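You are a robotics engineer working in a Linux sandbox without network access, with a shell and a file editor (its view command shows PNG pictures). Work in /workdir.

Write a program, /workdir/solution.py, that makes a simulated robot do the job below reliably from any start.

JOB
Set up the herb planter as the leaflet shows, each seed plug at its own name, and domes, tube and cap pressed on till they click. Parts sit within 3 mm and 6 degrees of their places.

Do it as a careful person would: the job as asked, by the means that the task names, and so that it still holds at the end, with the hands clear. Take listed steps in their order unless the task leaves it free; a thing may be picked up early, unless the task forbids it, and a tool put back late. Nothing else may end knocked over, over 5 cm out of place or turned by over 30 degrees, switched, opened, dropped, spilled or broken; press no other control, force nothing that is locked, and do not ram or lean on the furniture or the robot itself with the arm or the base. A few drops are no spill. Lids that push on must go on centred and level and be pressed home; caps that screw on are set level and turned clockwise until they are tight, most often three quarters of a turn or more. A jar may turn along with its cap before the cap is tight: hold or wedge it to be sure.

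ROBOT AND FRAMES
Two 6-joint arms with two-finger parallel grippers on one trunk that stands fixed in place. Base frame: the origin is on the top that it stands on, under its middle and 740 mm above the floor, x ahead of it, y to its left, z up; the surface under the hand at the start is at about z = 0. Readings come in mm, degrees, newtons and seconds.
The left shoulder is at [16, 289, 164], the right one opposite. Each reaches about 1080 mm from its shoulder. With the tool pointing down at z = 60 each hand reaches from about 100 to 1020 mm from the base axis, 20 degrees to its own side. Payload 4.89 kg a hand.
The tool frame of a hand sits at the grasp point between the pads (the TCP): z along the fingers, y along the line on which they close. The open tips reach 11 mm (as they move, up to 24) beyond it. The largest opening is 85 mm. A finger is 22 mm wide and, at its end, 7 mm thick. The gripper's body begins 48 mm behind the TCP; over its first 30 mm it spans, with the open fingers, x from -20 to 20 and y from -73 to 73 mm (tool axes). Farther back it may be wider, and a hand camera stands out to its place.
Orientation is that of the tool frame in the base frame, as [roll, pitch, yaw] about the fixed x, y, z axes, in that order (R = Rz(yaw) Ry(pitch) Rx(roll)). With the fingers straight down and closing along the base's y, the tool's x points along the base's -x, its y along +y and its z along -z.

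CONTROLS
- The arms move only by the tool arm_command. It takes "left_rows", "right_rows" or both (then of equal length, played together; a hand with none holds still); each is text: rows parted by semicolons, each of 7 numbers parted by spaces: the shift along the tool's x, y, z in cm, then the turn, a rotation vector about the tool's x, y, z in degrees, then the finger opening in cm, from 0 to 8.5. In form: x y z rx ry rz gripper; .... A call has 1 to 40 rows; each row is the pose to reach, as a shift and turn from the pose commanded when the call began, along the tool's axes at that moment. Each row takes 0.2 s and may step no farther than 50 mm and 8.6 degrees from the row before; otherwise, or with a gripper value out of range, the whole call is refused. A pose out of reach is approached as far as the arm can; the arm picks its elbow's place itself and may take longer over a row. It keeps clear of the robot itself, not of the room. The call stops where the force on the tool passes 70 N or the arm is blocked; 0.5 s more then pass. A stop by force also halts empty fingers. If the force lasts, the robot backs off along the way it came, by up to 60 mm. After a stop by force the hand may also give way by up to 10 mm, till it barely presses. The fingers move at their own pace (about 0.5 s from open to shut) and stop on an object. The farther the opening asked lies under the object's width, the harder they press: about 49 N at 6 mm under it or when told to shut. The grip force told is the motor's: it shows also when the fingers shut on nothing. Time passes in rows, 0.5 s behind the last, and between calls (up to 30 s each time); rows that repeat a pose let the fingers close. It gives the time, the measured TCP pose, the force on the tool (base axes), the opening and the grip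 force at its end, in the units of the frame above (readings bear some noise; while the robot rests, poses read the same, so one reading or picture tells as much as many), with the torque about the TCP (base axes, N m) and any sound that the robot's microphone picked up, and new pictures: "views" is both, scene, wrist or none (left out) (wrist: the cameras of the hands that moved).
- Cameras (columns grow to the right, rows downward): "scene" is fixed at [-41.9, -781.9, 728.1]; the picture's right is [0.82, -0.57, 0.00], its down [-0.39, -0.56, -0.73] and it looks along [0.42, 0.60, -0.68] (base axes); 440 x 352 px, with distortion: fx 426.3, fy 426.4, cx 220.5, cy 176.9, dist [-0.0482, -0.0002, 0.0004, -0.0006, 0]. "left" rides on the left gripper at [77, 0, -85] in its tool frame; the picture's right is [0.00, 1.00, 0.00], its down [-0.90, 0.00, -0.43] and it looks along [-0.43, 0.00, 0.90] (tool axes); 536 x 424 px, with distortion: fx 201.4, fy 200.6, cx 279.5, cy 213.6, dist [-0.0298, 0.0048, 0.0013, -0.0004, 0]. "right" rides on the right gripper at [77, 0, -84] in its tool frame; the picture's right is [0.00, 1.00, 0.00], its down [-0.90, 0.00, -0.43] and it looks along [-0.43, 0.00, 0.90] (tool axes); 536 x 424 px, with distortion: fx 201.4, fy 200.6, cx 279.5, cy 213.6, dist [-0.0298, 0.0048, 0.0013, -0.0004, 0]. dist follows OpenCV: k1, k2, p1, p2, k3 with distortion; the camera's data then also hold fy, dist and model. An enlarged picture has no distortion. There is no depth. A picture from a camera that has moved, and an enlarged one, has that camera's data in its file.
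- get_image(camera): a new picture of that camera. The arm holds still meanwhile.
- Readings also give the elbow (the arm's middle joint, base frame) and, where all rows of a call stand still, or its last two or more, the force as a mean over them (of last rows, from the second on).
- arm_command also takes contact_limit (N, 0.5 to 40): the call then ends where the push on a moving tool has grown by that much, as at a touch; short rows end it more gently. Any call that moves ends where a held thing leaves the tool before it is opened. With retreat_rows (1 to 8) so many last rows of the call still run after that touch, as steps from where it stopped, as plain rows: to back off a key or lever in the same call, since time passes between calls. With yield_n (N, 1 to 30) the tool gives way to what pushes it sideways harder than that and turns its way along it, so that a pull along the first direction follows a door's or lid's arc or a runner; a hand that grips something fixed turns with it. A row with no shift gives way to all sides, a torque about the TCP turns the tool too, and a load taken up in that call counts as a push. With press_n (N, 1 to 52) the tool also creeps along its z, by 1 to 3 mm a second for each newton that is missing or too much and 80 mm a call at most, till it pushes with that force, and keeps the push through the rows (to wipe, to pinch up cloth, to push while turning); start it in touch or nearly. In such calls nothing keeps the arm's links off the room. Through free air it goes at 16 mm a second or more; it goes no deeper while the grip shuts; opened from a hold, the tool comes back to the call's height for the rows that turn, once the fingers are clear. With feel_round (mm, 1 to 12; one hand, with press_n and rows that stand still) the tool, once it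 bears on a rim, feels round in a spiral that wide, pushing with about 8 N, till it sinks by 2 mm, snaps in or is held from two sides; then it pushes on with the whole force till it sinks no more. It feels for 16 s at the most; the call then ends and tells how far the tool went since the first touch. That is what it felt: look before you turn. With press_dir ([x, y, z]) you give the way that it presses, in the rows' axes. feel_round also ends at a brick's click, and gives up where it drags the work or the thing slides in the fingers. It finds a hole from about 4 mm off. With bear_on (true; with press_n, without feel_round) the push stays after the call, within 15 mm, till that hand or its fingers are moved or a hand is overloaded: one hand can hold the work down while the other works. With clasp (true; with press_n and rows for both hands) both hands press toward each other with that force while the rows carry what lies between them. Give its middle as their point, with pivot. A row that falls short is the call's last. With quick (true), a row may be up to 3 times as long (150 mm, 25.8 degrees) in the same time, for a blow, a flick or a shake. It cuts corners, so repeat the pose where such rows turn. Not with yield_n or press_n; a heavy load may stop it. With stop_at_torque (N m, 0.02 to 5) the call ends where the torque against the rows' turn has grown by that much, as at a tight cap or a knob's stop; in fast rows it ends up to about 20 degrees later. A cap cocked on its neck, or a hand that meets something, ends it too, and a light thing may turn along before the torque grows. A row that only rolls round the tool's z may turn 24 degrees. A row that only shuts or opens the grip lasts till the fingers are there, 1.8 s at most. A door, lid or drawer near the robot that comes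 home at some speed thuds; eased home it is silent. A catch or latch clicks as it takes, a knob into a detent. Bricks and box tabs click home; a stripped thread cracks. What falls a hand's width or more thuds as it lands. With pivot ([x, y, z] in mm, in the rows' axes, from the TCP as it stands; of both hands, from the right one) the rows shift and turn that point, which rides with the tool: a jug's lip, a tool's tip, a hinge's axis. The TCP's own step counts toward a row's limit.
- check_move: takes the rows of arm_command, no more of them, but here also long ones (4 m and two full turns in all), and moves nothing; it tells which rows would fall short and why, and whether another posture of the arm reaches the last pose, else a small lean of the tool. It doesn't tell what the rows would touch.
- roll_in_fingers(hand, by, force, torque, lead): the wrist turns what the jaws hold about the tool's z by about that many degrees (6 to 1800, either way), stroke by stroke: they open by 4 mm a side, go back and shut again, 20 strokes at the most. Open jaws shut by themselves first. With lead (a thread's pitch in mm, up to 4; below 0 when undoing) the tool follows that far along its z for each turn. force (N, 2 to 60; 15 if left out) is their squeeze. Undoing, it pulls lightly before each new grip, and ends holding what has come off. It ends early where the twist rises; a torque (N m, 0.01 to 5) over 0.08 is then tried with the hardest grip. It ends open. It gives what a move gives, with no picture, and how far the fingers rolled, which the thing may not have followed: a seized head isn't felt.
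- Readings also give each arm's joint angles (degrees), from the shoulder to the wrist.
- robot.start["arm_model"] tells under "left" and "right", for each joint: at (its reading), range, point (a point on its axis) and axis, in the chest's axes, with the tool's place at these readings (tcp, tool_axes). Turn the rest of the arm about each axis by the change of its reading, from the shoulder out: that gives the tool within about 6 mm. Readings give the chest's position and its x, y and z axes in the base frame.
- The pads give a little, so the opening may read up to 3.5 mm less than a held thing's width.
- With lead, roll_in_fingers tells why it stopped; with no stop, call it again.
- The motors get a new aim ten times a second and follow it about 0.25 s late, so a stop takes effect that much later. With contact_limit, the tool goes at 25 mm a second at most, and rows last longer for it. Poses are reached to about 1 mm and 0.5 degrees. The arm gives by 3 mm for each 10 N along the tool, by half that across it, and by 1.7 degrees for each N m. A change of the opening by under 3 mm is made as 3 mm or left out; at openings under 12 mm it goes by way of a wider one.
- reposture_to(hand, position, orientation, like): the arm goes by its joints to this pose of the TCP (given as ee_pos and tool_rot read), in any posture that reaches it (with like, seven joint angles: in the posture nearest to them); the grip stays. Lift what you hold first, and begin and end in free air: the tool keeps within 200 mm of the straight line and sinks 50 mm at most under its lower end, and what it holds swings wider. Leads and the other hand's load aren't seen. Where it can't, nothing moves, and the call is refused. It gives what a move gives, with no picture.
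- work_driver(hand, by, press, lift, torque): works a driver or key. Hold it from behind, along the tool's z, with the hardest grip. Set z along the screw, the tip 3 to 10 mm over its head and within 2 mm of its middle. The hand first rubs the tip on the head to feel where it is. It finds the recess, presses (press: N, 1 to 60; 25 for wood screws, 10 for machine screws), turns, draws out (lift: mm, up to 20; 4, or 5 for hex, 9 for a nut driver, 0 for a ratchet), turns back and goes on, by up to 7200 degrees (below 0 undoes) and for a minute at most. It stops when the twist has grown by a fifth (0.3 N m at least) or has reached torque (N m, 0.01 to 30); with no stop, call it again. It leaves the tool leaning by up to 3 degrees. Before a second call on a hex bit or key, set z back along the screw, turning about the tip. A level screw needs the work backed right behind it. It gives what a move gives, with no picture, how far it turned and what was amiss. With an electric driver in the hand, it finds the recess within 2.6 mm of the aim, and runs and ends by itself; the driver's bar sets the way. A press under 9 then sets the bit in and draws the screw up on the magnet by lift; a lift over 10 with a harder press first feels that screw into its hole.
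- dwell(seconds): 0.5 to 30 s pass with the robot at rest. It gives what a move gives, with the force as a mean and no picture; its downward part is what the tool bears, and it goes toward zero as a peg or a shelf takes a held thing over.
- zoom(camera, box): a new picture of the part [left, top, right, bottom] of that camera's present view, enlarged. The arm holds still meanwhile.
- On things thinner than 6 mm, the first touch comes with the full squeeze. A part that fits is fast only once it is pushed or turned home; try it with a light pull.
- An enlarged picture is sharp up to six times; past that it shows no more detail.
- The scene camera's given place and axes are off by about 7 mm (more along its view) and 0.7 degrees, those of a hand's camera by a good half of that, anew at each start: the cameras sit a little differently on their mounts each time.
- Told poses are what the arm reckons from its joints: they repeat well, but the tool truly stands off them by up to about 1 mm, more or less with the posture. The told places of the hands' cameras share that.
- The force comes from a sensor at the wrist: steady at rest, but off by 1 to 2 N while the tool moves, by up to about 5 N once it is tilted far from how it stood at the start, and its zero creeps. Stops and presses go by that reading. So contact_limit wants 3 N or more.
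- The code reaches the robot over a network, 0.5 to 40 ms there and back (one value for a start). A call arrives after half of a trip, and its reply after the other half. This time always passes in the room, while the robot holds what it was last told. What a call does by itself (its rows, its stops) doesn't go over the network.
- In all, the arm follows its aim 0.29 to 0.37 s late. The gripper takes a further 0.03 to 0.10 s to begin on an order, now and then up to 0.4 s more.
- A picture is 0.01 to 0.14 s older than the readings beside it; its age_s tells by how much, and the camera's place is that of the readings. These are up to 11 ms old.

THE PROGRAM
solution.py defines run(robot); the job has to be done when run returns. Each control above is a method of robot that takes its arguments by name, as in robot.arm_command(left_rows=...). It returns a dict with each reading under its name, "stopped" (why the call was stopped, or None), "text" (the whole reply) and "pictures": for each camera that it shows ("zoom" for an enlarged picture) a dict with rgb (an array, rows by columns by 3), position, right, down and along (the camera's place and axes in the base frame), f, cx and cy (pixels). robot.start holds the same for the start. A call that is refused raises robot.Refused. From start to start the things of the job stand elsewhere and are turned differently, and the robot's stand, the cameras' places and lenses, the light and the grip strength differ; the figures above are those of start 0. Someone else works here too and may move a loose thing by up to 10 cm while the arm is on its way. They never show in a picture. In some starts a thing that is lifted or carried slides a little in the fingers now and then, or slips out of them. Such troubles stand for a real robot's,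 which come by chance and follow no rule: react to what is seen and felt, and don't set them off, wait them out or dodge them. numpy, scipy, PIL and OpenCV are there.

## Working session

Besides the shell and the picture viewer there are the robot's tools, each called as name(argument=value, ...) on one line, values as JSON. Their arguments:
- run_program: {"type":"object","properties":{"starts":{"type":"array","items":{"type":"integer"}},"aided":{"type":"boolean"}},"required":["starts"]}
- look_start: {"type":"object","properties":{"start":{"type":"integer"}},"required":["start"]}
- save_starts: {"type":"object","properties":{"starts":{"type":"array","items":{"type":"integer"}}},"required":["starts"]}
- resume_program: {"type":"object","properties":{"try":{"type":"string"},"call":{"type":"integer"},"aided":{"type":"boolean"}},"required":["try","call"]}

Start 0 reads:
t: 0.0
left_ee_pos: [549.2, 116.0, 257.9]
left_tool_rot: [-179.9, 0.0, -180.0]
left_ft_force: [0.0, 0.0, 0.0]
left_torque: [0.0, 0.0, 0.0]
left_width: 85.3
left_grip_force: 0.2
left_joint angles: [18.4, 10.4, 0.0, 91.7, 102.1, 89.9, 18.4]
left_elbow: [129.9, 388.8, 582.0]
right_ee_pos: [520.4, -404.4, 359.1]
right_tool_rot: [-179.9, 0.0, -179.9]
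right_ft_force: [0.0, 0.0, 0.0]
right_torque: [0.0, 0.0, 0.0]
right_width: 85.3
right_grip_force: 0.1
right_joint angles: [-15.0, -6.9, 0.0, 94.7, 87.8, 90.1, -15.0]
right_elbow: [11.8, -400.0, 585.9]
chest position: [0.1, 0.1, 163.9]
chest axes: [[1.0, 0.0004, 0.0], [-0.0004, 1.0, 0.0], [0.0, 0.0, 1.0]]
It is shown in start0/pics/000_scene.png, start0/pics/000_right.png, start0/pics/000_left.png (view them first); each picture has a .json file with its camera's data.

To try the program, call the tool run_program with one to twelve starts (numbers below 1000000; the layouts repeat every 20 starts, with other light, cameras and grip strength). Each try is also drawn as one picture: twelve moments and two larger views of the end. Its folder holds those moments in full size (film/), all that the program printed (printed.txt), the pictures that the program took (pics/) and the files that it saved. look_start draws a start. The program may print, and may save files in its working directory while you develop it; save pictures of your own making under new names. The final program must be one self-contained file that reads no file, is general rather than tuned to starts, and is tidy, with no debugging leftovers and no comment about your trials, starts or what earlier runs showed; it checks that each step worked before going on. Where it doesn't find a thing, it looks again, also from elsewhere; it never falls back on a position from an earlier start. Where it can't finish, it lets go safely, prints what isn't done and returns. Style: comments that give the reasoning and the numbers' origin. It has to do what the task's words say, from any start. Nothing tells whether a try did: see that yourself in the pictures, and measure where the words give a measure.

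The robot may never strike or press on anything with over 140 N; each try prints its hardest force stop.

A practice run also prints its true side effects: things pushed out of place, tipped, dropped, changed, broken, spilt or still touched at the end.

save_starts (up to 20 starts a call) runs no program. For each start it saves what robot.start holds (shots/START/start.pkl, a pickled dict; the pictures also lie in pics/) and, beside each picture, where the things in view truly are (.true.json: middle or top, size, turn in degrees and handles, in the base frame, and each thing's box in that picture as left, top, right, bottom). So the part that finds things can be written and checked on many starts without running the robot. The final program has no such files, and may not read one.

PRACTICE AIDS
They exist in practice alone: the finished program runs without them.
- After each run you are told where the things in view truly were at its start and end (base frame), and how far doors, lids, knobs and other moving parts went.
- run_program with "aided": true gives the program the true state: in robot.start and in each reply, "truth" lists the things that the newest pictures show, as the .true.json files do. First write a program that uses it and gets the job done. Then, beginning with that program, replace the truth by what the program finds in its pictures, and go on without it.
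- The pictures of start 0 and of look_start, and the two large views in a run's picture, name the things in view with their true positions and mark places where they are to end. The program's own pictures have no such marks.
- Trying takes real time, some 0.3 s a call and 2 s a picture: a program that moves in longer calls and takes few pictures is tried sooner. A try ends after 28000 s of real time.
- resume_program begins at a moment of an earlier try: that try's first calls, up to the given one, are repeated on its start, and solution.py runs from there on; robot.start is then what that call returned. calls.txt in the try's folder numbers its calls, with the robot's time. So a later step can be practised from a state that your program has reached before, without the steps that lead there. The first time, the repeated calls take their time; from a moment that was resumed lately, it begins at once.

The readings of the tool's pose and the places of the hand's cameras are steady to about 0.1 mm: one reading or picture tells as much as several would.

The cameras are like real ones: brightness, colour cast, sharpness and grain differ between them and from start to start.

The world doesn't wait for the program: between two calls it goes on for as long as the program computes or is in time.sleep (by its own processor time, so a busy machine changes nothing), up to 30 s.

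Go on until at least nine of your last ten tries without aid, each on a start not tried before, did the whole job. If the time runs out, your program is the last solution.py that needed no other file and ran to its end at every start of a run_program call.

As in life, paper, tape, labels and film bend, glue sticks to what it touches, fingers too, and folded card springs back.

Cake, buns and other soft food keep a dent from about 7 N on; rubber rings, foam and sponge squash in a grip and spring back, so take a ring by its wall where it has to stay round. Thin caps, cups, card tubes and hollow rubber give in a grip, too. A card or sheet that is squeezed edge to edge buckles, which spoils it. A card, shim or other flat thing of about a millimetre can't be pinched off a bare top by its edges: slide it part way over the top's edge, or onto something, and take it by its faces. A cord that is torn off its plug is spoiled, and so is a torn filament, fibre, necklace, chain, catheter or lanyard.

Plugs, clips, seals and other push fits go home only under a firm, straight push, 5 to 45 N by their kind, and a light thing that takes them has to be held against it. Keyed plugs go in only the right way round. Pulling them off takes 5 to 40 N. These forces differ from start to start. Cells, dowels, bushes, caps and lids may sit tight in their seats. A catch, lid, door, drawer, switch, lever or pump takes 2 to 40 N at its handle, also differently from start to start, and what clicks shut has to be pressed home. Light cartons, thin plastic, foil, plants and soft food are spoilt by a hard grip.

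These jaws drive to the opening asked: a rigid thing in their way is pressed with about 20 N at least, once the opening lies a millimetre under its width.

View /workdir/start0/pics/000_scene.png

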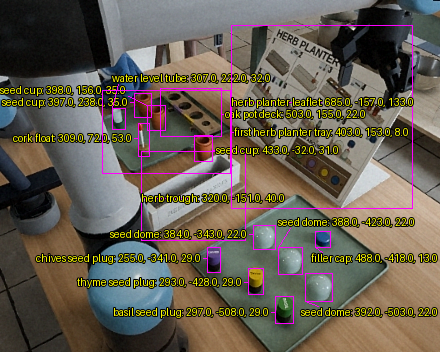

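View /workdir/start0/pics/000_right.png

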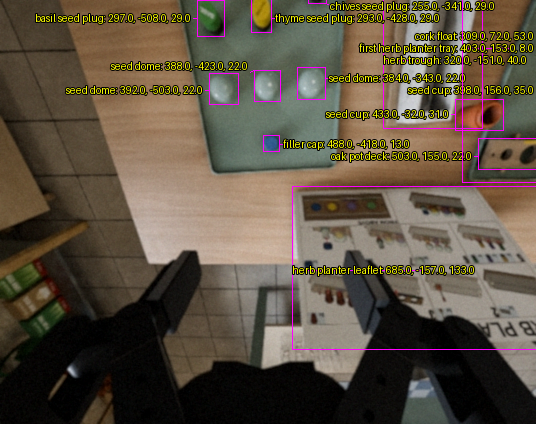

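View /workdir/start0/pics/000_left.png

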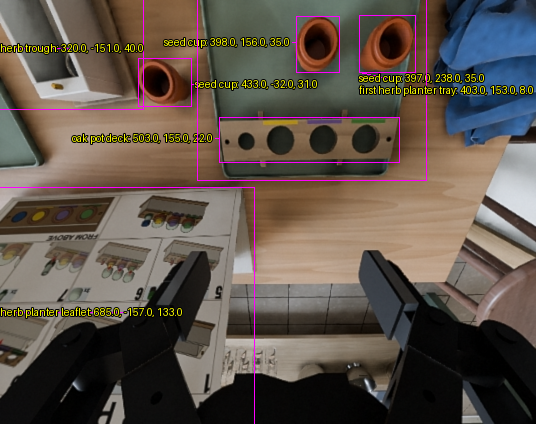

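```bash
cd /workdir; ls -laR . | head -60; cat start0/pics/*.json; nproc; free -g; python3 -c "import cv2, scipy, numpy; print(cv2.__version__, scipy.__version__, numpy.__version__)"
```

```text
.:
total 16
drwxr-xr-x  4 agent agent 4096 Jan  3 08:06 .
drwxr-xr-x 22 root  root  4096 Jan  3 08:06 ..
drwxr-xr-x  2 agent agent 4096 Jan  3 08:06 pics
drwxr-xr-x  3 agent agent 4096 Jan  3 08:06 start0

./pics:
total 8
drwxr-xr-x 2 agent agent 4096 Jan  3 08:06 .
drwxr-xr-x 4 agent agent 4096 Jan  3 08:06 ..

./start0:
total 12
drwxr-xr-x 3 agent agent 4096 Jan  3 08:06 .
drwxr-xr-x 4 agent agent 4096 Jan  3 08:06 ..
drwxr-xr-x 2 agent agent 4096 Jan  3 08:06 pics

./start0/pics:
total 948
drwxr-xr-x 2 agent agent   4096 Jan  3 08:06 .
drwxr-xr-x 3 agent agent   4096 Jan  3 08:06 ..
-rw-r--r-- 1 agent agent    272 Jan  1  1970 000_left.json
-rw-r--r-- 1 agent agent 302102 Jan  1  1970 000_left.png
-rw-r--r-- 1 agent agent    273 Jan  1  1970 000_right.json
-rw-r--r-- 1 agent agent 355552 Jan  1  1970 000_right.png
-rw-r--r-- 1 agent agent    276 Jan  1  1970 000_scene.json
-rw-r--r-- 1 agent agent 290217 Jan  1  1970 000_scene.png
{"position": [471.8, 116.6, 342.2], "right": [-0.0004, 1.0, -0.0014], "down": [0.9022, 0.001, 0.4312], "along": [0.4312, -0.0011, -0.9022], "f": 201.4, "cx": 279.5, "cy": 213.6, "fy": 200.6, "dist": [-0.0298, 0.0048, 0.0013, -0.0004, 0], "model": "radial", "age_s": 0.037}{"position": [444.9, -403.8, 442.7], "right": [-0.0016, 1.0, -0.0012], "down": [0.9023, 0.002, 0.4313], "along": [0.4313, -0.0003, -0.9023], "f": 201.4, "cx": 279.5, "cy": 213.6, "fy": 200.6, "dist": [-0.0298, 0.0048, 0.0013, -0.0004, 0], "model": "radial", "age_s": 0.043}{"position": [-41.9, -781.9, 728.1], "right": [0.8215, -0.5701, 0.0], "down": [-0.3885, -0.5598, -0.7319], "along":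 [0.4173, 0.6013, -0.6814], "f": 426.3, "cx": 220.5, "cy": 176.9, "fy": 426.4, "dist": [-0.0482, -0.0002, 0.0004, -0.0006, 0], "model": "radial", "age_s": 0.042}2
               total        used        free      shared  buff/cache   available
Mem:               3           0           3           0           0           3
Swap:              0           0           0
4.12.0 1.16.1 2.3.5
```

save_starts(starts=[0,1,2,3,4,5,6,7,8,9,10,11,12,13,14,15,16,17,18,19])

```text
shots/0: start.pkl, pics/000_scene.true.json, pics/000_right.true.json, pics/000_left.true.json
shots/1: start.pkl, pics/000_scene.true.json, pics/000_right.true.json, pics/000_left.true.json
shots/2: start.pkl, pics/000_scene.true.json, pics/000_right.true.json, pics/000_left.true.json
shots/3: start.pkl, pics/000_scene.true.json, pics/000_right.true.json, pics/000_left.true.json
shots/4: start.pkl, pics/000_scene.true.json, pics/000_right.true.json, pics/000_left.true.json
shots/5: start.pkl, pics/000_scene.true.json, pics/000_right.true.json, pics/000_left.true.json
shots/6: start.pkl, pics/000_scene.true.json, pics/000_right.true.json, pics/000_left.true.json
shots/7: start.pkl, pics/000_scene.true.json, pics/000_right.true.json, pics/000_left.true.json
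shots/8: start.pkl, pics/000_scene.true.json, pics/000_right.true.json, pics/000_left.true.json
shots/9: start.pkl, pics/000_scene.true.json, pics/000_right.true.json, pics/000_left.true.json
shots/10: start.pkl, pics/000_scene.true.json, pics/000_right.true.json, pics/000_left.true.json
shots/11: start.pkl, pics/000_scene.true.json, pics/000_right.true.json, pics/000_left.true.json
shots/12: start.pkl, pics/000_scene.true.json, pics/000_right.true.json, pics/000_left.true.json
shots/13: start.pkl, pics/000_scene.true.json, pics/000_right.true.json, pics/000_left.true.json
shots/14: start.pkl, pics/000_scene.true.json, pics/000_right.true.json, pics/000_left.true.json
shots/15: start.pkl, pics/000_scene.true.json, pics/000_right.true.json, pics/000_left.true.json
shots/16: start.pkl, pics/000_scene.true.json, pics/000_right.true.json, pics/000_left.true.json
shots/17: start.pkl, pics/000_scene.true.json, pics/000_right.true.json, pics/000_left.true.json
shots/18: start.pkl, pics/000_scene.true.json, pics/000_right.true.json, pics/000_left.true.json
shots/19: start.pkl, pics/000_scene.true.json, pics/000_right.true.json, pics/000_left.true.json
```

look_start(start=1)

```text
t: 0.0
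left_ee_pos: [575.2, 152.5, 303.5]
left_tool_rot: [-180.0, 0.0, -180.0]
left_ft_force: [0.0, 0.0, 0.0]
left_torque: [0.0, 0.0, 0.0]
left_width: 85.3
left_grip_force: 0.2
left_joint angles: [14.1, 10.1, 0.0, 85.3, 95.5, 90.0, 14.1]
left_elbow: [130.1, 394.9, 582.0]
right_ee_pos: [555.1, -321.5, 341.2]
right_tool_rot: [-180.0, 0.0, 180.0]
right_ft_force: [0.0, 0.0, 0.0]
right_torque: [0.0, 0.0, 0.0]
right_width: 85.3
right_grip_force: 0.1
right_joint angles: [-4.2, -0.8, 0.0, 91.6, 90.9, 90.0, -4.2]
right_elbow: [55.0, -413.0, 588.9]
chest position: [0.1, -0.1, 164.0]
chest axes: [[1.0, 0.0004, 0.0], [-0.0004, 1.0, 0.0], [0.0, 0.0, 1.0]]
pictures: runs/002_start1/pics/000_scene.png, runs/002_start1/pics/000_right.png, runs/002_start1/pics/000_left.png
```

```bash
cd /workdir; cat shots/0/pics/000_scene.true.json; echo; ls shots/0/pics; python3 -c "
import pickle
d=pickle.load(open('shots/0/start.pkl','rb'))
for k,v in d.items():
    if k!='pictures': print(k, v)
print({k:(v if k!='rgb' else v.shape) for k,v in d['pictures']['left'].items()})
"
```

```text
{"time_s": 0.0, "things": [{"name": "herb trough", "centre": [320.0, -151.0, 40.0], "size": [262.0, 100.0, 79.0], "yaw": 6.0, "tilt": 0, "foot_top_z": [0.0, 79.0], "box": [141, 151, 245, 240]}, {"name": "cork float", "centre": [309.0, 72.0, 53.0], "size": [30.0, 30.0, 98.0], "yaw": -89.0, "tilt": 0, "foot_top_z": [4.0, 102.0], "box": [138, 123, 149, 156]}, {"name": "oak pot deck", "centre": [503.0, 155.0, 22.0], "size": [252.0, 56.0, 12.0], "yaw": -89.0, "tilt": 0, "foot_top_z": [16.0, 28.0], "box": [160, 88, 221, 136]}, {"name": "seed cup", "centre": [397.0, 238.0, 35.0], "size": [47.0, 47.0, 61.0], "yaw": -89.0, "tilt": 0, "foot_top_z": [4.0, 65.0], "box": [134, 93, 151, 117]}, {"name": "basil seed plug", "centre": [297.0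, -508.0, 29.0], "size": [27.0, 27.0, 50.0], "yaw": -117.0, "tilt": 0, "foot_top_z": [4.0, 54.0], "box": [275, 296, 293, 323]}, {"name": "seed cup", "centre": [398.0, 156.0, 35.0], "size": [47.0, 47.0, 61.0], "yaw": -89.0, "tilt": 0, "foot_top_z": [4.0, 65.0], "box": [147, 105, 165, 130]}, {"name": "chives seed plug", "centre": [255.0, -341.0, 29.0], "size": [27.0, 27.0, 50.0], "yaw": -33.0, "tilt": 0, "foot_top_z": [4.0, 54.0], "box": [207, 247, 220, 272]}, {"name": "seed cup", "centre": [433.0, -32.0, 31.0], "size": [47.0, 47.0, 61.0], "yaw": -25.0, "tilt": 0, "foot_top_z": [0.0, 61.0], "box": [194, 135, 212, 161]}, {"name": "thyme seed plug", "centre": [293.0, -428.0, 29.0], "size": [27.0, 27.0, 50.0], "yaw": -37.0, "tilt": 0, "foot_top_z": [4.0, 54.0], "box": [248, 268, 263, 294]}, {"name": "seed dome", "centre": [384.0, -343.0, 22.0], "size": [48.0, 48.0, 36.0], "yaw": -87.0, "tilt": 0, "foot_top_z": [4.0, 41.0], "box": [253, 225, 275, 249]}, {"name": "seed dome", "centre": [388.0, -423.0, 22.0], "size": [48.0, 48.0, 36.0], "yaw": -87.0, "tilt": 0, "foot_top_z": [4.0, 41.0], "box": [278, 247, 302, 274]}, {"name": "seed dome", "centre": [392.0, -503.0, 22.0], "size": [48.0, 48.0, 36.0], "yaw": -87.0, "tilt": 0, "foot_top_z": [4.0, 41.0], "box": [305, 273, 332, 301]}, {"name": "water level tube", "centre": [307.0, 222.0, 32.0], "size": [32.0, 32.0, 56.0], "yaw": -89.0, "tilt": 0, "foot_top_z": [4.0, 60.0], "box": [112, 108, 125, 129]}, {"name": "filler cap", "centre": [488.0, -418.0, 13.0], "size": [31.0, 31.0, 17.0], "yaw": -87.0, "tilt": 0, "foot_top_z": [4.0, 21.0], "box": [315, 231, 330, 247]}, {"name": "first herb planter tray", "centre": [403.0, 153.0, 8.0], "size": [270.0, 320.0, 16.0], "yaw": -89.0, "tilt": 0, "foot_top_z": [0.0, 16.0], "box": [102, 90, 230, 173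]}, {"name": "herb planter leaflet", "centre": [685.0, -157.0, 133.0], "size": [420.0, 193.0, 265.0], "yaw": -88.0, "tilt": 0, "foot_top_z": [0.0, 265.0], "box": [231, 25, 412, 208]}]}
000_left.json
000_left.png
000_left.true.json
000_right.json
000_right.png
000_right.true.json
000_scene.json
000_scene.png
000_scene.true.json
stopped None
text t: 0.0
left_ee_pos: [549.2, 116.0, 257.9]
left_tool_rot: [-179.9, 0.0, -180.0]
left_ft_force: [0.0, 0.0, 0.0]
left_torque: [0.0, 0.0, 0.0]
left_width: 85.3
left_grip_force: 0.2
left_joint angles: [18.4, 10.4, 0.0, 91.7, 102.1, 89.9, 18.4]
left_elbow: [129.9, 388.8, 582.0]
right_ee_pos: [520.4, -404.4, 359.1]
right_tool_rot: [-179.9, 0.0, -179.9]
right_ft_force: [0.0, 0.0, 0.0]
right_torque: [0.0, 0.0, 0.0]
right_width: 85.3
right_grip_force: 0.1
right_joint angles: [-15.0, -6.9, 0.0, 94.7, 87.8, 90.1, -15.0]
right_elbow: [11.8, -400.0, 585.9]
chest position: [0.1, 0.1, 163.9]
chest axes: [[1.0, 0.0004, 0.0], [-0.0004, 1.0, 0.0], [0.0, 0.0, 1.0]]
t 0.0
left_ee_pos [549.2, 116.0, 257.9]
left_tool_rot [-179.9, 0.0, -180.0]
left_ft_force [0.0, 0.0, 0.0]
left_torque [0.0, 0.0, 0.0]
left_width 85.3
left_grip_force 0.2
left_joint angles [18.4, 10.4, 0.0, 91.7, 102.1, 89.9, 18.4]
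left_elbow [129.9, 388.8, 582.0]
right_ee_pos [520.4, -404.4, 359.1]
right_tool_rot [-179.9, 0.0, -179.9]
right_ft_force [0.0, 0.0, 0.0]
right_torque [0.0, 0.0, 0.0]
right_width 85.3
right_grip_force 0.1
right_joint angles [-15.0, -6.9, 0.0, 94.7, 87.8, 90.1, -15.0]
right_elbow [11.8, -400.0, 585.9]
chest position [0.1, 0.1, 163.9]
chest axes [[1.0, 0.0004, 0.0], [-0.0004, 1.0, 0.0], [0.0, 0.0, 1.0]]
arm_model {'left': {'at': [18.4, 10.4, 0.0, 91.69, 102.14, 89.92, 18.37], 'range': [[-170.0, 170.0], [-95.0, 112.0], [0.0, 0.0], [2.0, 164.0], [-66.0, 273.0], [-170.0, 170.0], [-175.0, 175.0]], 'point': [[60.0, 420.0, 0.0], [16.4, 289.1, 0.0], [16.4, 289.1, 0.0], [130.6, 389.1, 418.1], [494.3, 268.1, 335.9], [454.2, 147.6, 335.9], [549.1, 115.9, 236.0]], 'axis': [[0.0, 0.0, -1.0], [0.3157, 0.9489, 0.0], [0.0, 0.0, 0.0], [0.3157, 0.9489, 0.0], [-0.3157, -0.9489, 0.0], [0.9489, -0.3157, 0.0009], [-0.0004, 0.0016, 1.0]], 'slides': [False, False, False, False, False, False, False], 'tcp': [549.2, 115.7, 94.0], 'tool_axes': [[-1.0, 0.0005, -0.0004], [0.0005, 1.0, -0.0016], [0.0004, -0.0016, -1.0]]}, 'right': {'at': [-14.96, -6.93, 0.0, 94.72, 87.83, 90.07, -15.01], 'range': [[-170.0, 170.0], [-95.0, 112.0], [0.0, 0.0], [2.0, 164.0], [-66.0, 273.0], [-170.0, 170.0], [-175.0, 175.0]], 'point': [[60.0, -420.0, 0.0], [95.6, -286.7, 0.0], [95.6, -286.7, 0.0], [12.2, -400.0, 421.9], [390.7, -501.1, 437.1], [423.5, -378.4, 437.1], [520.1, -404.4, 337.2]], 'axis': [[0.0, 0.0, 1.0], [0.2581, 0.9661, 0.0], [0.0, 0.0, 0.0], [0.2581, 0.9661, 0.0], [-0.2581, -0.9661, 0.0], [-0.9661, 0.2581, -0.0009], [0.0005, -0.0014, -1.0]], 'slides': [False, False, False, False, False, False, False], 'tcp': [520.2, -404.6, 195.1], 'tool_axes': [[-1.0, -0.0009, -0.0005], [-0.0009, 1.0, -0.0014], [0.0005, -0.0014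, -1.0]]}}
{'position': array([471.8, 116.6, 342.2]), 'right': array([-4.0e-04,  1.0e+00, -1.4e-03]), 'down': array([0.9022, 0.001 , 0.4312]), 'along': array([ 0.4312, -0.0011, -0.9022]), 'f': 201.4, 'cx': 279.5, 'cy': 213.6, 'fy': 200.6, 'dist': array([-0.0298,  0.0048,  0.0013, -0.0004,  0.    ]), 'model': 'radial', 'age_s': 0.037, 'rgb': (424, 536, 3)}
```

View /workdir/runs/002_start1/pics/000_scene.png

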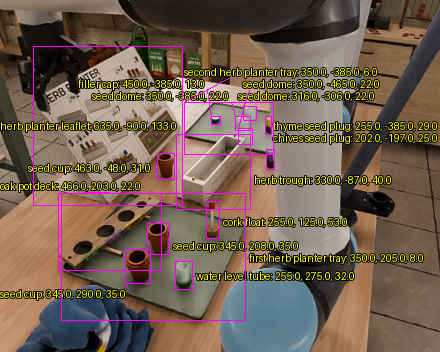

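```bash
cd /workdir; cat > lay.py <<'E'
import json,pickle,glob
def truth(s):
    T={}
    for c in ['scene','left','right']:
        for t in json.load(open(f'shots/{s}/pics/000_{c}.true.json'))['things']:
            T[(t['name'],tuple(t['centre']))]=t
    return sorted(T.values(),key=lambda t:t['name'])
if __name__=='__main__':
  for s in range(20):
    d=pickle.load(open(f'shots/{s}/start.pkl','rb'))
    print('==',s,d['left_ee_pos'],d['right_ee_pos'],d['pictures']['scene']['position'],d['pictures']['left']['f'],d['pictures']['left']['rgb'].shape, d['chest position'])
    print('; '.join(f"{t['name'].replace('herb planter ','').replace('seed ','').replace('water level ','')} {[int(x) for x in t['centre'][:2]]} {int(t['yaw'])}"+(f" tilt{t['tilt']}" if t['tilt'] else '')+(' T' if t['foot_top_z'][0]==0 else '') for t in truth(s)))
E
python3 lay.py
```

```text
== 0 [549.2, 116.0, 257.9] [520.4, -404.4, 359.1] [ -41.9 -781.9  728.1] 201.4 (424, 536, 3) [0.1, 0.1, 163.9]
basil plug [297, -508] -117; chives plug [255, -341] -33; cork float [309, 72] -89; filler cap [488, -418] -87; first tray [403, 153] -89 T; leaflet [685, -157] -88 T; herb trough [320, -151] 6 T; oak pot deck [503, 155] -89; cup [397, 238] -89; cup [398, 156] -89; cup [433, -32] -25 T; dome [384, -343] -87; dome [388, -423] -87; dome [392, -503] -87; thyme plug [293, -428] -37; tube [307, 222] -89
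== 1 [575.2, 152.5, 303.5] [555.1, -321.5, 341.2] [ 26.3 687.1 619.6] 201.4 (424, 536, 3) [0.1, -0.1, 164.0]
chives plug [202, -197] -175 T; cork float [255, 125] -90; filler cap [450, -385] -90; first tray [350, 205] -90 T; leaflet [635, -90] -90 T; herb trough [330, -87] -96 T; oak pot deck [466, 203] -105; second tray [350, -385] -90 T; cup [345, 290] -90; cup [345, 208] -90; cup [463, -48] 9 T; dome [316, -306] 16; dome [350, -385] -90; dome [350, -465] -90; thyme plug [255, -385] -40; tube [255, 275] -90
== 2 [543.7, 139.3, 314.2] [575.5, -283.3, 353.8] [144.2 656.9 622. ] 201.4 (424, 536, 3) [0.1, 0.2, 164.1]
basil plug [291, -465] -123; chives plug [296, -278] -162; cork float [300, 122] -89; filler cap [490, -394] -93; first tray [394, 204] -89 T; leaflet [675, -98] -90 T; herb trough [407, -132] -173 T; oak pot deck [565, 229] -152 tilt5 T; cup [387, 289] -89; cup [389, 207] -89; cup [517, -19] -162 T; dome [393, -309] -93; dome [390, -389] -93; dome [386, -469] -93; thyme plug [295, -385] -43; tube [297, 272] -89
== 3 [608.5, 207.0, 289.7] [378.2, -836.9, 288.4] [-7.000e-01  7.456e+02  4.120e+02] 201.4 (424, 536, 3) [-0.1, 0.0, 164.0]
basil plug [203, -460] -121; cork float [203, 127] -89; filler cap [399, -382] -91; first tray [297, 209] -89 T; leaflet [574, -46] -89 T; herb trough [269, -80] -93 T; oak pot deck [397, 210] -89; cup [290, 294] -89; cup [292, 212] -89; cup [398, -82] 138 T; dome [299, -381] -91; dome [298, -461] -91; tube [201, 277] -89
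== 4 [541.2, 146.7, 328.3] [352.4, -861.9, 270.4] [  34.7 -121.3 1220.4] 201.4 (424, 536, 3) [0.0, -0.2, 163.9]
basil plug [260, -532] -120; chives plug [217, -224] -163 T; cork float [254, 77] -88; filler cap [456, -453] -90; first tray [346, 161] -88 T; leaflet [638, -135] -90 T; herb trough [334, -127] -90 T; oak pot deck [446, 165] -88; cup [338, 246] -88; cup [341, 164] -88; cup [457, -249] -170 T; dome [329, -349] 147; dome [356, -453] -90; dome [355, -533] -90; thyme plug [261, -452] -40; tube [248, 227] -88
== 5 [554.7, 279.7, 319.9] [617.8, -322.7, 279.2] [100.  424.7 913. ] 201.4 (424, 536, 3) [0.1, 0.2, 164.0]
basil plug [255, -415] -120; chives plug [255, -255] -80; cork float [253, 152] -92; filler cap [450, -335] -90; first tray [351, 228] -92 T; leaflet [635, -41] -91 T; herb trough [299, -91] -178 T; oak pot deck [451, 224] -92; second tray [350, -335] -90 T; cup [350, 313] -92; cup [346, 231] -92; cup [368, 128] -171; dome [320, -235] -64; dome [350, -335] -90; dome [350, -415] -90; thyme plug [255, -335] -40
== 6 [622.6, 297.5, 333.2] [560.4, -210.1, 338.1] [-450.2  804.4  849.2] 201.4 (424, 536, 3) [-0.2, -0.2, 164.0]
basil plug [201, -458] -121; chives plug [187, -267] 69; filler cap [398, -383] -91; leaflet [579, -82] -90 T; herb trough [233, -24] 2 T; oak pot deck [388, 207] -92; cup [286, 295] -92; cup [284, 213] -92; cup [368, -137] -52 T; dome [315, -285] -141; dome [297, -381] -91; dome [295, -461] -91; thyme plug [203, -378] -41
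== 7 [524.4, 199.7, 357.1] [555.1, -367.9, 302.5] [  66.4  106.5 1066. ] 201.4 (424, 536, 3) [0.0, 0.2, 164.0]
basil plug [204, -467] -120; chives plug [198, -273] 168; cork float [215, 136] -89; filler cap [399, -387] -90; leaflet [585, -90] -90 T; herb trough [301, -100] -87 T; oak pot deck [408, 220] -89; second tray [299, -387] -90 T; cup [301, 303] -89; cup [303, 221] -89; cup [418, -78] -165 T; dome [299, -307] -90; dome [299, -387] -90; dome [299, -467] -90; thyme plug [204, -387] -40; tube [211, 286] -89
== 8 [542.9, 141.5, 336.4] [660.1, -359.1, 293.9] [ 151.1   99.  1042.5] 201.4 (424, 536, 3) [0.0, 0.2, 163.9]
basil plug [309, -459] -116; chives plug [257, -311] 158; cork float [316, 137] -90; filler cap [498, -366] -86; first tray [412, 217] -90 T; leaflet [685, -90] -90 T; herb trough [316, -86] -144 T; oak pot deck [476, 188] 89; cup [407, 302] -90; cup [407, 220] -90; cup [507, -8] 92 T; dome [393, -293] -86; dome [399, -372] -86; dome [404, -452] -86; thyme plug [304, -379] -36; tube [317, 287] -90
== 9 [534.2, 171.1, 330.4] [496.2, -338.3, 315.1] [ 21.5 365.8 941.1] 201.4 (424, 536, 3) [0.3, 0.0, 164.1]
basil plug [291, -483] -118; chives plug [286, -323] -78; cork float [305, 125] -90; filler cap [483, -396] -88; first tray [400, 205] -90 T; herb trough [363, -98] 98 T; oak pot deck [500, 205] -90; second tray [383, -400] -88 T; cup [395, 290] -90; cup [395, 208] -90; cup [498, -79] 147 T; dome [394, -292] -173; dome [383, -400] -88; dome [386, -480] -88; thyme plug [288, -403] -38; tube [305, 275] -90
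== 10 [551.7, 228.7, 340.5] [611.7, -376.6, 255.5] [ 158.9 -871.5  625. ] 201.4 (424, 536, 3) [-0.1, 0.0, 163.9]
basil plug [305, -465] -120; chives plug [261, -303] -45; cork float [314, 135] -91; filler cap [500, -385] -90; leaflet [690, -133] -89 T; herb trough [370, -90] -90 T; oak pot deck [510, 213] -91; second tray [400, -385] -90 T; cup [406, 299] -91; cup [405, 217] -91; cup [504, -100] 139 T; dome [383, -310] -34; dome [400, -385] -90; dome [400, -465] -90; thyme plug [305, -385] -40; tube [315, 285] -91
== 11 [620.1, 187.4, 266.3] [376.6, -839.3, 264.4] [  50.9 -414.6 1188.2] 201.4 (424, 536, 3) [-0.0, -0.1, 164.1]
basil plug [265, -531] -118; chives plug [253, -220] -91 T; cork float [263, 55] -85; filler cap [457, -444] -88; first tray [352, 142] -85 T; leaflet [641, -158] -90 T; herb trough [318, -109] 168 T; oak pot deck [456, 162] -75; cup [340, 227] -85; cup [346, 145] -85; cup [353, 63] -85; dome [333, -242] -97 T; dome [357, -448] -88; dome [360, -528] -88; thyme plug [262, -451] -38; tube [251, 205] -85
== 12 [516.3, 220.7, 260.3] [498.5, -257.1, 332.3] [ -94.5 -771.3  632.3] 201.4 (424, 536, 3) [0.1, -0.1, 163.9]Traceback (most recent call last):
  File "/workdir/lay.py", line 12, in <module>
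    print('; '.join(f"{t['name'].replace('herb planter ','').replace('seed ','').replace('water level ','')} {[int(x) for x in t['centre'][:2]]} {int(t['yaw'])}"+(f" tilt{t['tilt']}" if t['tilt'] else '')+(' T' if t['foot_top_z'][0]==0 else '') for t in truth(s)))
          ~~~~~~~~~^^^^^^^^^^^^^^^^^^^^^^^^^^^^^^^^^^^^^^^^^^^^^^^^^^^^^^^^^^^^^^^^^^^^^^^^^^^^^^^^^^^^^^^^^^^^^^^^^^^^^^^^^^^^^^^^^^^^^^^^^^^^^^^^^^^^^^^^^^^^^^^^^^^^^^^^^^^^^^^^^^^^^^^^^^^^^^^^^^^^^^^^^^^^^^^^^^^^^^^^^^^^^^^^^^^^^^^^^^^^^^^^^^^^^^^^^^^^^^^^^^^^
  File "/workdir/lay.py", line 12, in <genexpr>
    print('; '.join(f"{t['name'].replace('herb planter ','').replace('seed ','').replace('water level ','')} {[int(x) for x in t['centre'][:2]]} {int(t['yaw'])}"+(f" tilt{t['tilt']}" if t['tilt'] else '')+(' T' if t['foot_top_z'][0]==0 else '') for t in truth(s)))
                                                                                                                                                      ~^^^^^^^
KeyError: 'yaw'
```

```bash
cd /workdir; sed -i "s/int(t\['yaw'\])/t.get('yaw')/; s/if t\['tilt'\]/if t.get('tilt')/" lay.py; python3 lay.py | tail -16; python3 -c "
from lay import *
for s in range(20):
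    for t in truth(s):
        if 'yaw' not in t or t.get('tilt'): print(s,t)
import collections
S=collections.defaultdict(set)
for s in range(20):
    for t in truth(s): S[t['name']].add(tuple(t['size']))
print(S)
"
```

```text
basil plug [260, -532] -120.0; chives plug [217, -224] -163.0 T; cork float [254, 77] -88.0; filler cap [456, -453] -90.0; first tray [346, 161] -88.0 T; leaflet [638, -135] -90.0 T; herb trough [334, -127] -90.0 T; oak pot deck [446, 165] -88.0; cup [338, 246] -88.0; cup [341, 164] -88.0; cup [457, -249] -170.0 T; dome [329, -349] 147.0; dome [356, -453] -90.0; dome [355, -533] -90.0; thyme plug [261, -452] -40.0; tube [248, 227] -88.0
== 5 [554.7, 279.7, 319.9] [617.8, -322.7, 279.2] [100.  424.7 913. ] 201.4 (424, 536, 3) [0.1, 0.2, 164.0]
basil plug [255, -415] -120.0; chives plug [255, -255] -80.0; cork float [253, 152] -92.0; filler cap [450, -335] -90.0; first tray [351, 228] -92.0 T; leaflet [635, -41] -91.0 T; herb trough [299, -91] -178.0 T; oak pot deck [451, 224] -92.0; second tray [350, -335] -90.0 T; cup [350, 313] -92.0; cup [346, 231] -92.0; cup [368, 128] -171.0; dome [320, -235] -64.0; dome [350, -335] -90.0; dome [350, -415] -90.0; thyme plug [255, -335] -40.0
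== 6 [622.6, 297.5, 333.2] [560.4, -210.1, 338.1] [-450.2  804.4  849.2] 201.4 (424, 536, 3) [-0.2, -0.2, 164.0]
basil plug [201, -458] -121.0; chives plug [187, -267] 69.0; filler cap [398, -383] -91.0; leaflet [579, -82] -90.0 T; herb trough [233, -24] 2.0 T; oak pot deck [388, 207] -92.0; cup [286, 295] -92.0; cup [284, 213] -92.0; cup [368, -137] -52.0 T; dome [315, -285] -141.0; dome [297, -381] -91.0; dome [295, -461] -91.0; thyme plug [203, -378] -41.0
== 7 [524.4, 199.7, 357.1] [555.1, -367.9, 302.5] [  66.4  106.5 1066. ] 201.4 (424, 536, 3) [0.0, 0.2, 164.0]
basil plug [204, -467] -120.0; chives plug [198, -273] 168.0; cork float [215, 136] -89.0; filler cap [399, -387] -90.0; leaflet [585, -90] -90.0 T; herb trough [301, -100] -87.0 T; oak pot deck [408, 220] -89.0; second tray [299, -387] -90.0 T; cup [301, 303] -89.0; cup [303, 221] -89.0; cup [418, -78] -165.0 T; dome [299, -307] -90.0; dome [299, -387] -90.0; dome [299, -467] -90.0; thyme plug [204, -387] -40.0; tube [211, 286] -89.0
== 8 [542.9, 141.5, 336.4] [660.1, -359.1, 293.9] [ 151.1   99.  1042.5] 201.4 (424, 536, 3) [0.0, 0.2, 163.9]
basil plug [309, -459] -116.0; chives plug [257, -311] 158.0; cork float [316, 137] -90.0; filler cap [498, -366] -86.0; first tray [412, 217] -90.0 T; leaflet [685, -90] -90.0 T; herb trough [316, -86] -144.0 T; oak pot deck [476, 188] 89.0; cup [407, 302] -90.0; cup [407, 220] -90.0; cup [507, -8] 92.0 T; dome [393, -293] -86.0; dome [399, -372] -86.0; dome [404, -452] -86.0; thyme plug [304, -379] -36.0; tube [317, 287] -90.0
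== 9 [534.2, 171.1, 330.4] [496.2, -338.3, 315.1] [ 21.5 365.8 941.1] 201.4 (424, 536, 3) [0.3, 0.0, 164.1]
basil plug [291, -483] -118.0; chives plug [286, -323] -78.0; cork float [305, 125] -90.0; filler cap [483, -396] -88.0; first tray [400, 205] -90.0 T; herb trough [363, -98] 98.0 T; oak pot deck [500, 205] -90.0; second tray [383, -400] -88.0 T; cup [395, 290] -90.0; cup [395, 208] -90.0; cup [498, -79] 147.0 T; dome [394, -292] -173.0; dome [383, -400] -88.0; dome [386, -480] -88.0; thyme plug [288, -403] -38.0; tube [305, 275] -90.0
== 10 [551.7, 228.7, 340.5] [611.7, -376.6, 255.5] [ 158.9 -871.5  625. ] 201.4 (424, 536, 3) [-0.1, 0.0, 163.9]
basil plug [305, -465] -120.0; chives plug [261, -303] -45.0; cork float [314, 135] -91.0; filler cap [500, -385] -90.0; leaflet [690, -133] -89.0 T; herb trough [370, -90] -90.0 T; oak pot deck [510, 213] -91.0; second tray [400, -385] -90.0 T; cup [406, 299] -91.0; cup [405, 217] -91.0; cup [504, -100] 139.0 T; dome [383, -310] -34.0; dome [400, -385] -90.0; dome [400, -465] -90.0; thyme plug [305, -385] -40.0; tube [315, 285] -91.0
== 11 [620.1, 187.4, 266.3] [376.6, -839.3, 264.4] [  50.9 -414.6 1188.2] 201.4 (424, 536, 3) [-0.0, -0.1, 164.1]
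basil plug [265, -531] -118.0; chives plug [253, -220] -91.0 T; cork float [263, 55] -85.0; filler cap [457, -444] -88.0; first tray [352, 142] -85.0 T; leaflet [641, -158] -90.0 T; herb trough [318, -109] 168.0 T; oak pot deck [456, 162] -75.0; cup [340, 227] -85.0; cup [346, 145] -85.0; cup [353, 63] -85.0; dome [333, -242] -97.0 T; dome [357, -448] -88.0; dome [360, -528] -88.0; thyme plug [262, -451] -38.0; tube [251, 205] -85.0
== 12 [516.3, 220.7, 260.3] [498.5, -257.1, 332.3] [ -94.5 -771.3  632.3] 201.4 (424, 536, 3) [0.1, -0.1, 163.9]
2 {'name': 'oak pot deck', 'centre': [565.0, 229.0, 17.0], 'size': [252.0, 56.0, 12.0], 'yaw': -152.0, 'tilt': 5, 'foot_top_z': [0.0, 34.0], 'box': [502, 85, 553, 208]}
12 {'name': 'blue t-shirt', 'centre': [399.0, 455.0, 39.0], 'corners': [[325.0, 512.0, 4.0], [337.0, 363.0, 15.0], [495.0, 429.0, 7.0], [488.0, 522.0, 28.0]], 'top_z': 137.0, 'own_corners': [[403.0, 378.0, 7.0], [372.0, 461.0, 2.0], [499.0, 475.0, 1.0], [327.0, 399.0, 3.0]], 'lies_open': 0.15, 'neck': [474.0, 516.0, 7.0]}
14 {'name': 'blue t-shirt', 'centre': [299.0, 555.0, 39.0], 'corners': [[225.0, 612.0, 4.0], [237.0, 463.0, 15.0], [395.0, 529.0, 7.0], [388.0, 622.0, 28.0]], 'top_z': 137.0, 'own_corners': [[303.0, 478.0, 7.0], [272.0, 561.0, 2.0], [399.0, 575.0, 1.0], [227.0, 499.0, 3.0]], 'lies_open': 0.15, 'neck': [374.0, 616.0, 7.0]}
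14 {'name': 'oak pot deck', 'centre': [458.0, 343.0, 18.0], 'size': [252.0, 56.0, 12.0], 'yaw': 147.0, 'tilt': 4, 'foot_top_z': [3.0, 33.0], 'box': [423, 20, 560, 169]}
15 {'name': 'blue t-shirt', 'centre': [399.0, 455.0, 39.0], 'corners': [[325.0, 512.0, 4.0], [337.0, 363.0, 15.0], [495.0, 429.0, 7.0], [488.0, 522.0, 28.0]], 'top_z': 137.0, 'own_corners': [[403.0, 378.0, 7.0], [372.0, 461.0, 2.0], [499.0, 475.0, 1.0], [327.0, 399.0, 3.0]], 'lies_open': 0.15, 'neck': [474.0, 516.0, 7.0]}
16 {'name': 'blue t-shirt', 'centre': [399.0, 455.0, 39.0], 'corners': [[325.0, 512.0, 4.0], [337.0, 363.0, 15.0], [495.0, 429.0, 7.0], [488.0, 522.0, 28.0]], 'top_z': 137.0, 'own_corners': [[403.0, 378.0, 7.0], [372.0, 461.0, 2.0], [499.0, 475.0, 1.0], [327.0, 399.0, 3.0]], 'lies_open': 0.15, 'neck': [474.0, 516.0, 7.0]}
17 {'name': 'oak pot deck', 'centre': [513.0, 186.0, 17.0], 'size': [252.0, 56.0, 12.0], 'yaw': 141.0, 'tilt': 6, 'foot_top_z': [0.0, 35.0], 'box': [514, 153, 560, 204]}
18 {'name': 'oak pot deck', 'centre': [510.0, 212.0, 20.0], 'size': [252.0, 56.0, 12.0], 'yaw': -169.0, 'tilt': 7, 'foot_top_z': [0.0, 39.0]}Traceback (most recent call last):
  File "/workdir/lay.py", line 12, in <module>
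    print('; '.join(f"{t['name'].replace('herb planter ','').replace('seed ','').replace('water level ','')} {[int(x) for x in t['centre'][:2]]} {t.get('yaw')}"+(f" tilt{t['tilt']}" if t.get('tilt') else '')+(' T' if t['foot_top_z'][0]==0 else '') for t in truth(s)))
          ~~~~~~~~~^^^^^^^^^^^^^^^^^^^^^^^^^^^^^^^^^^^^^^^^^^^^^^^^^^^^^^^^^^^^^^^^^^^^^^^^^^^^^^^^^^^^^^^^^^^^^^^^^^^^^^^^^^^^^^^^^^^^^^^^^^^^^^^^^^^^^^^^^^^^^^^^^^^^^^^^^^^^^^^^^^^^^^^^^^^^^^^^^^^^^^^^^^^^^^^^^^^^^^^^^^^^^^^^^^^^^^^^^^^^^^^^^^^^^^^^^^^^^^^^^^^^^^^
  File "/workdir/lay.py", line 12, in <genexpr>
    print('; '.join(f"{t['name'].replace('herb planter ','').replace('seed ','').replace('water level ','')} {[int(x) for x in t['centre'][:2]]} {t.get('yaw')}"+(f" tilt{t['tilt']}" if t.get('tilt') else '')+(' T' if t['foot_top_z'][0]==0 else '') for t in truth(s)))
                                                                                                                                                                                                                         ~^^^^^^^^^^^^^^
KeyError: 'foot_top_z'
Traceback (most recent call last):
  File "<string>", line 9, in <module>
    for t in truth(s): S[t['name']].add(tuple(t['size']))
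                                              ~^^^^^^^^
KeyError: 'size'
```

```bash
cd /workdir; cat > mont.py <<'E'
import pickle,cv2,numpy as np
for k in range(0,20,4):
    rows=[]
    for s in range(k,k+4):
        d=pickle.load(open(f'shots/{s}/start.pkl','rb'))['pictures']
        ims=[]
        for c in ['scene','right','left']:
            im=d[c]['rgb'][:,:,::-1]
            im=cv2.resize(im,(536,424)).copy()
            cv2.putText(im,f'{s} {c}',(5,20),0,0.7,(0,255,255),2)
            ims.append(im)
        rows.append(np.hstack(ims))
    cv2.imwrite(f'pics/m{k}.png',np.vstack(rows))
E
python3 mont.py
```

```text
(no output)
```

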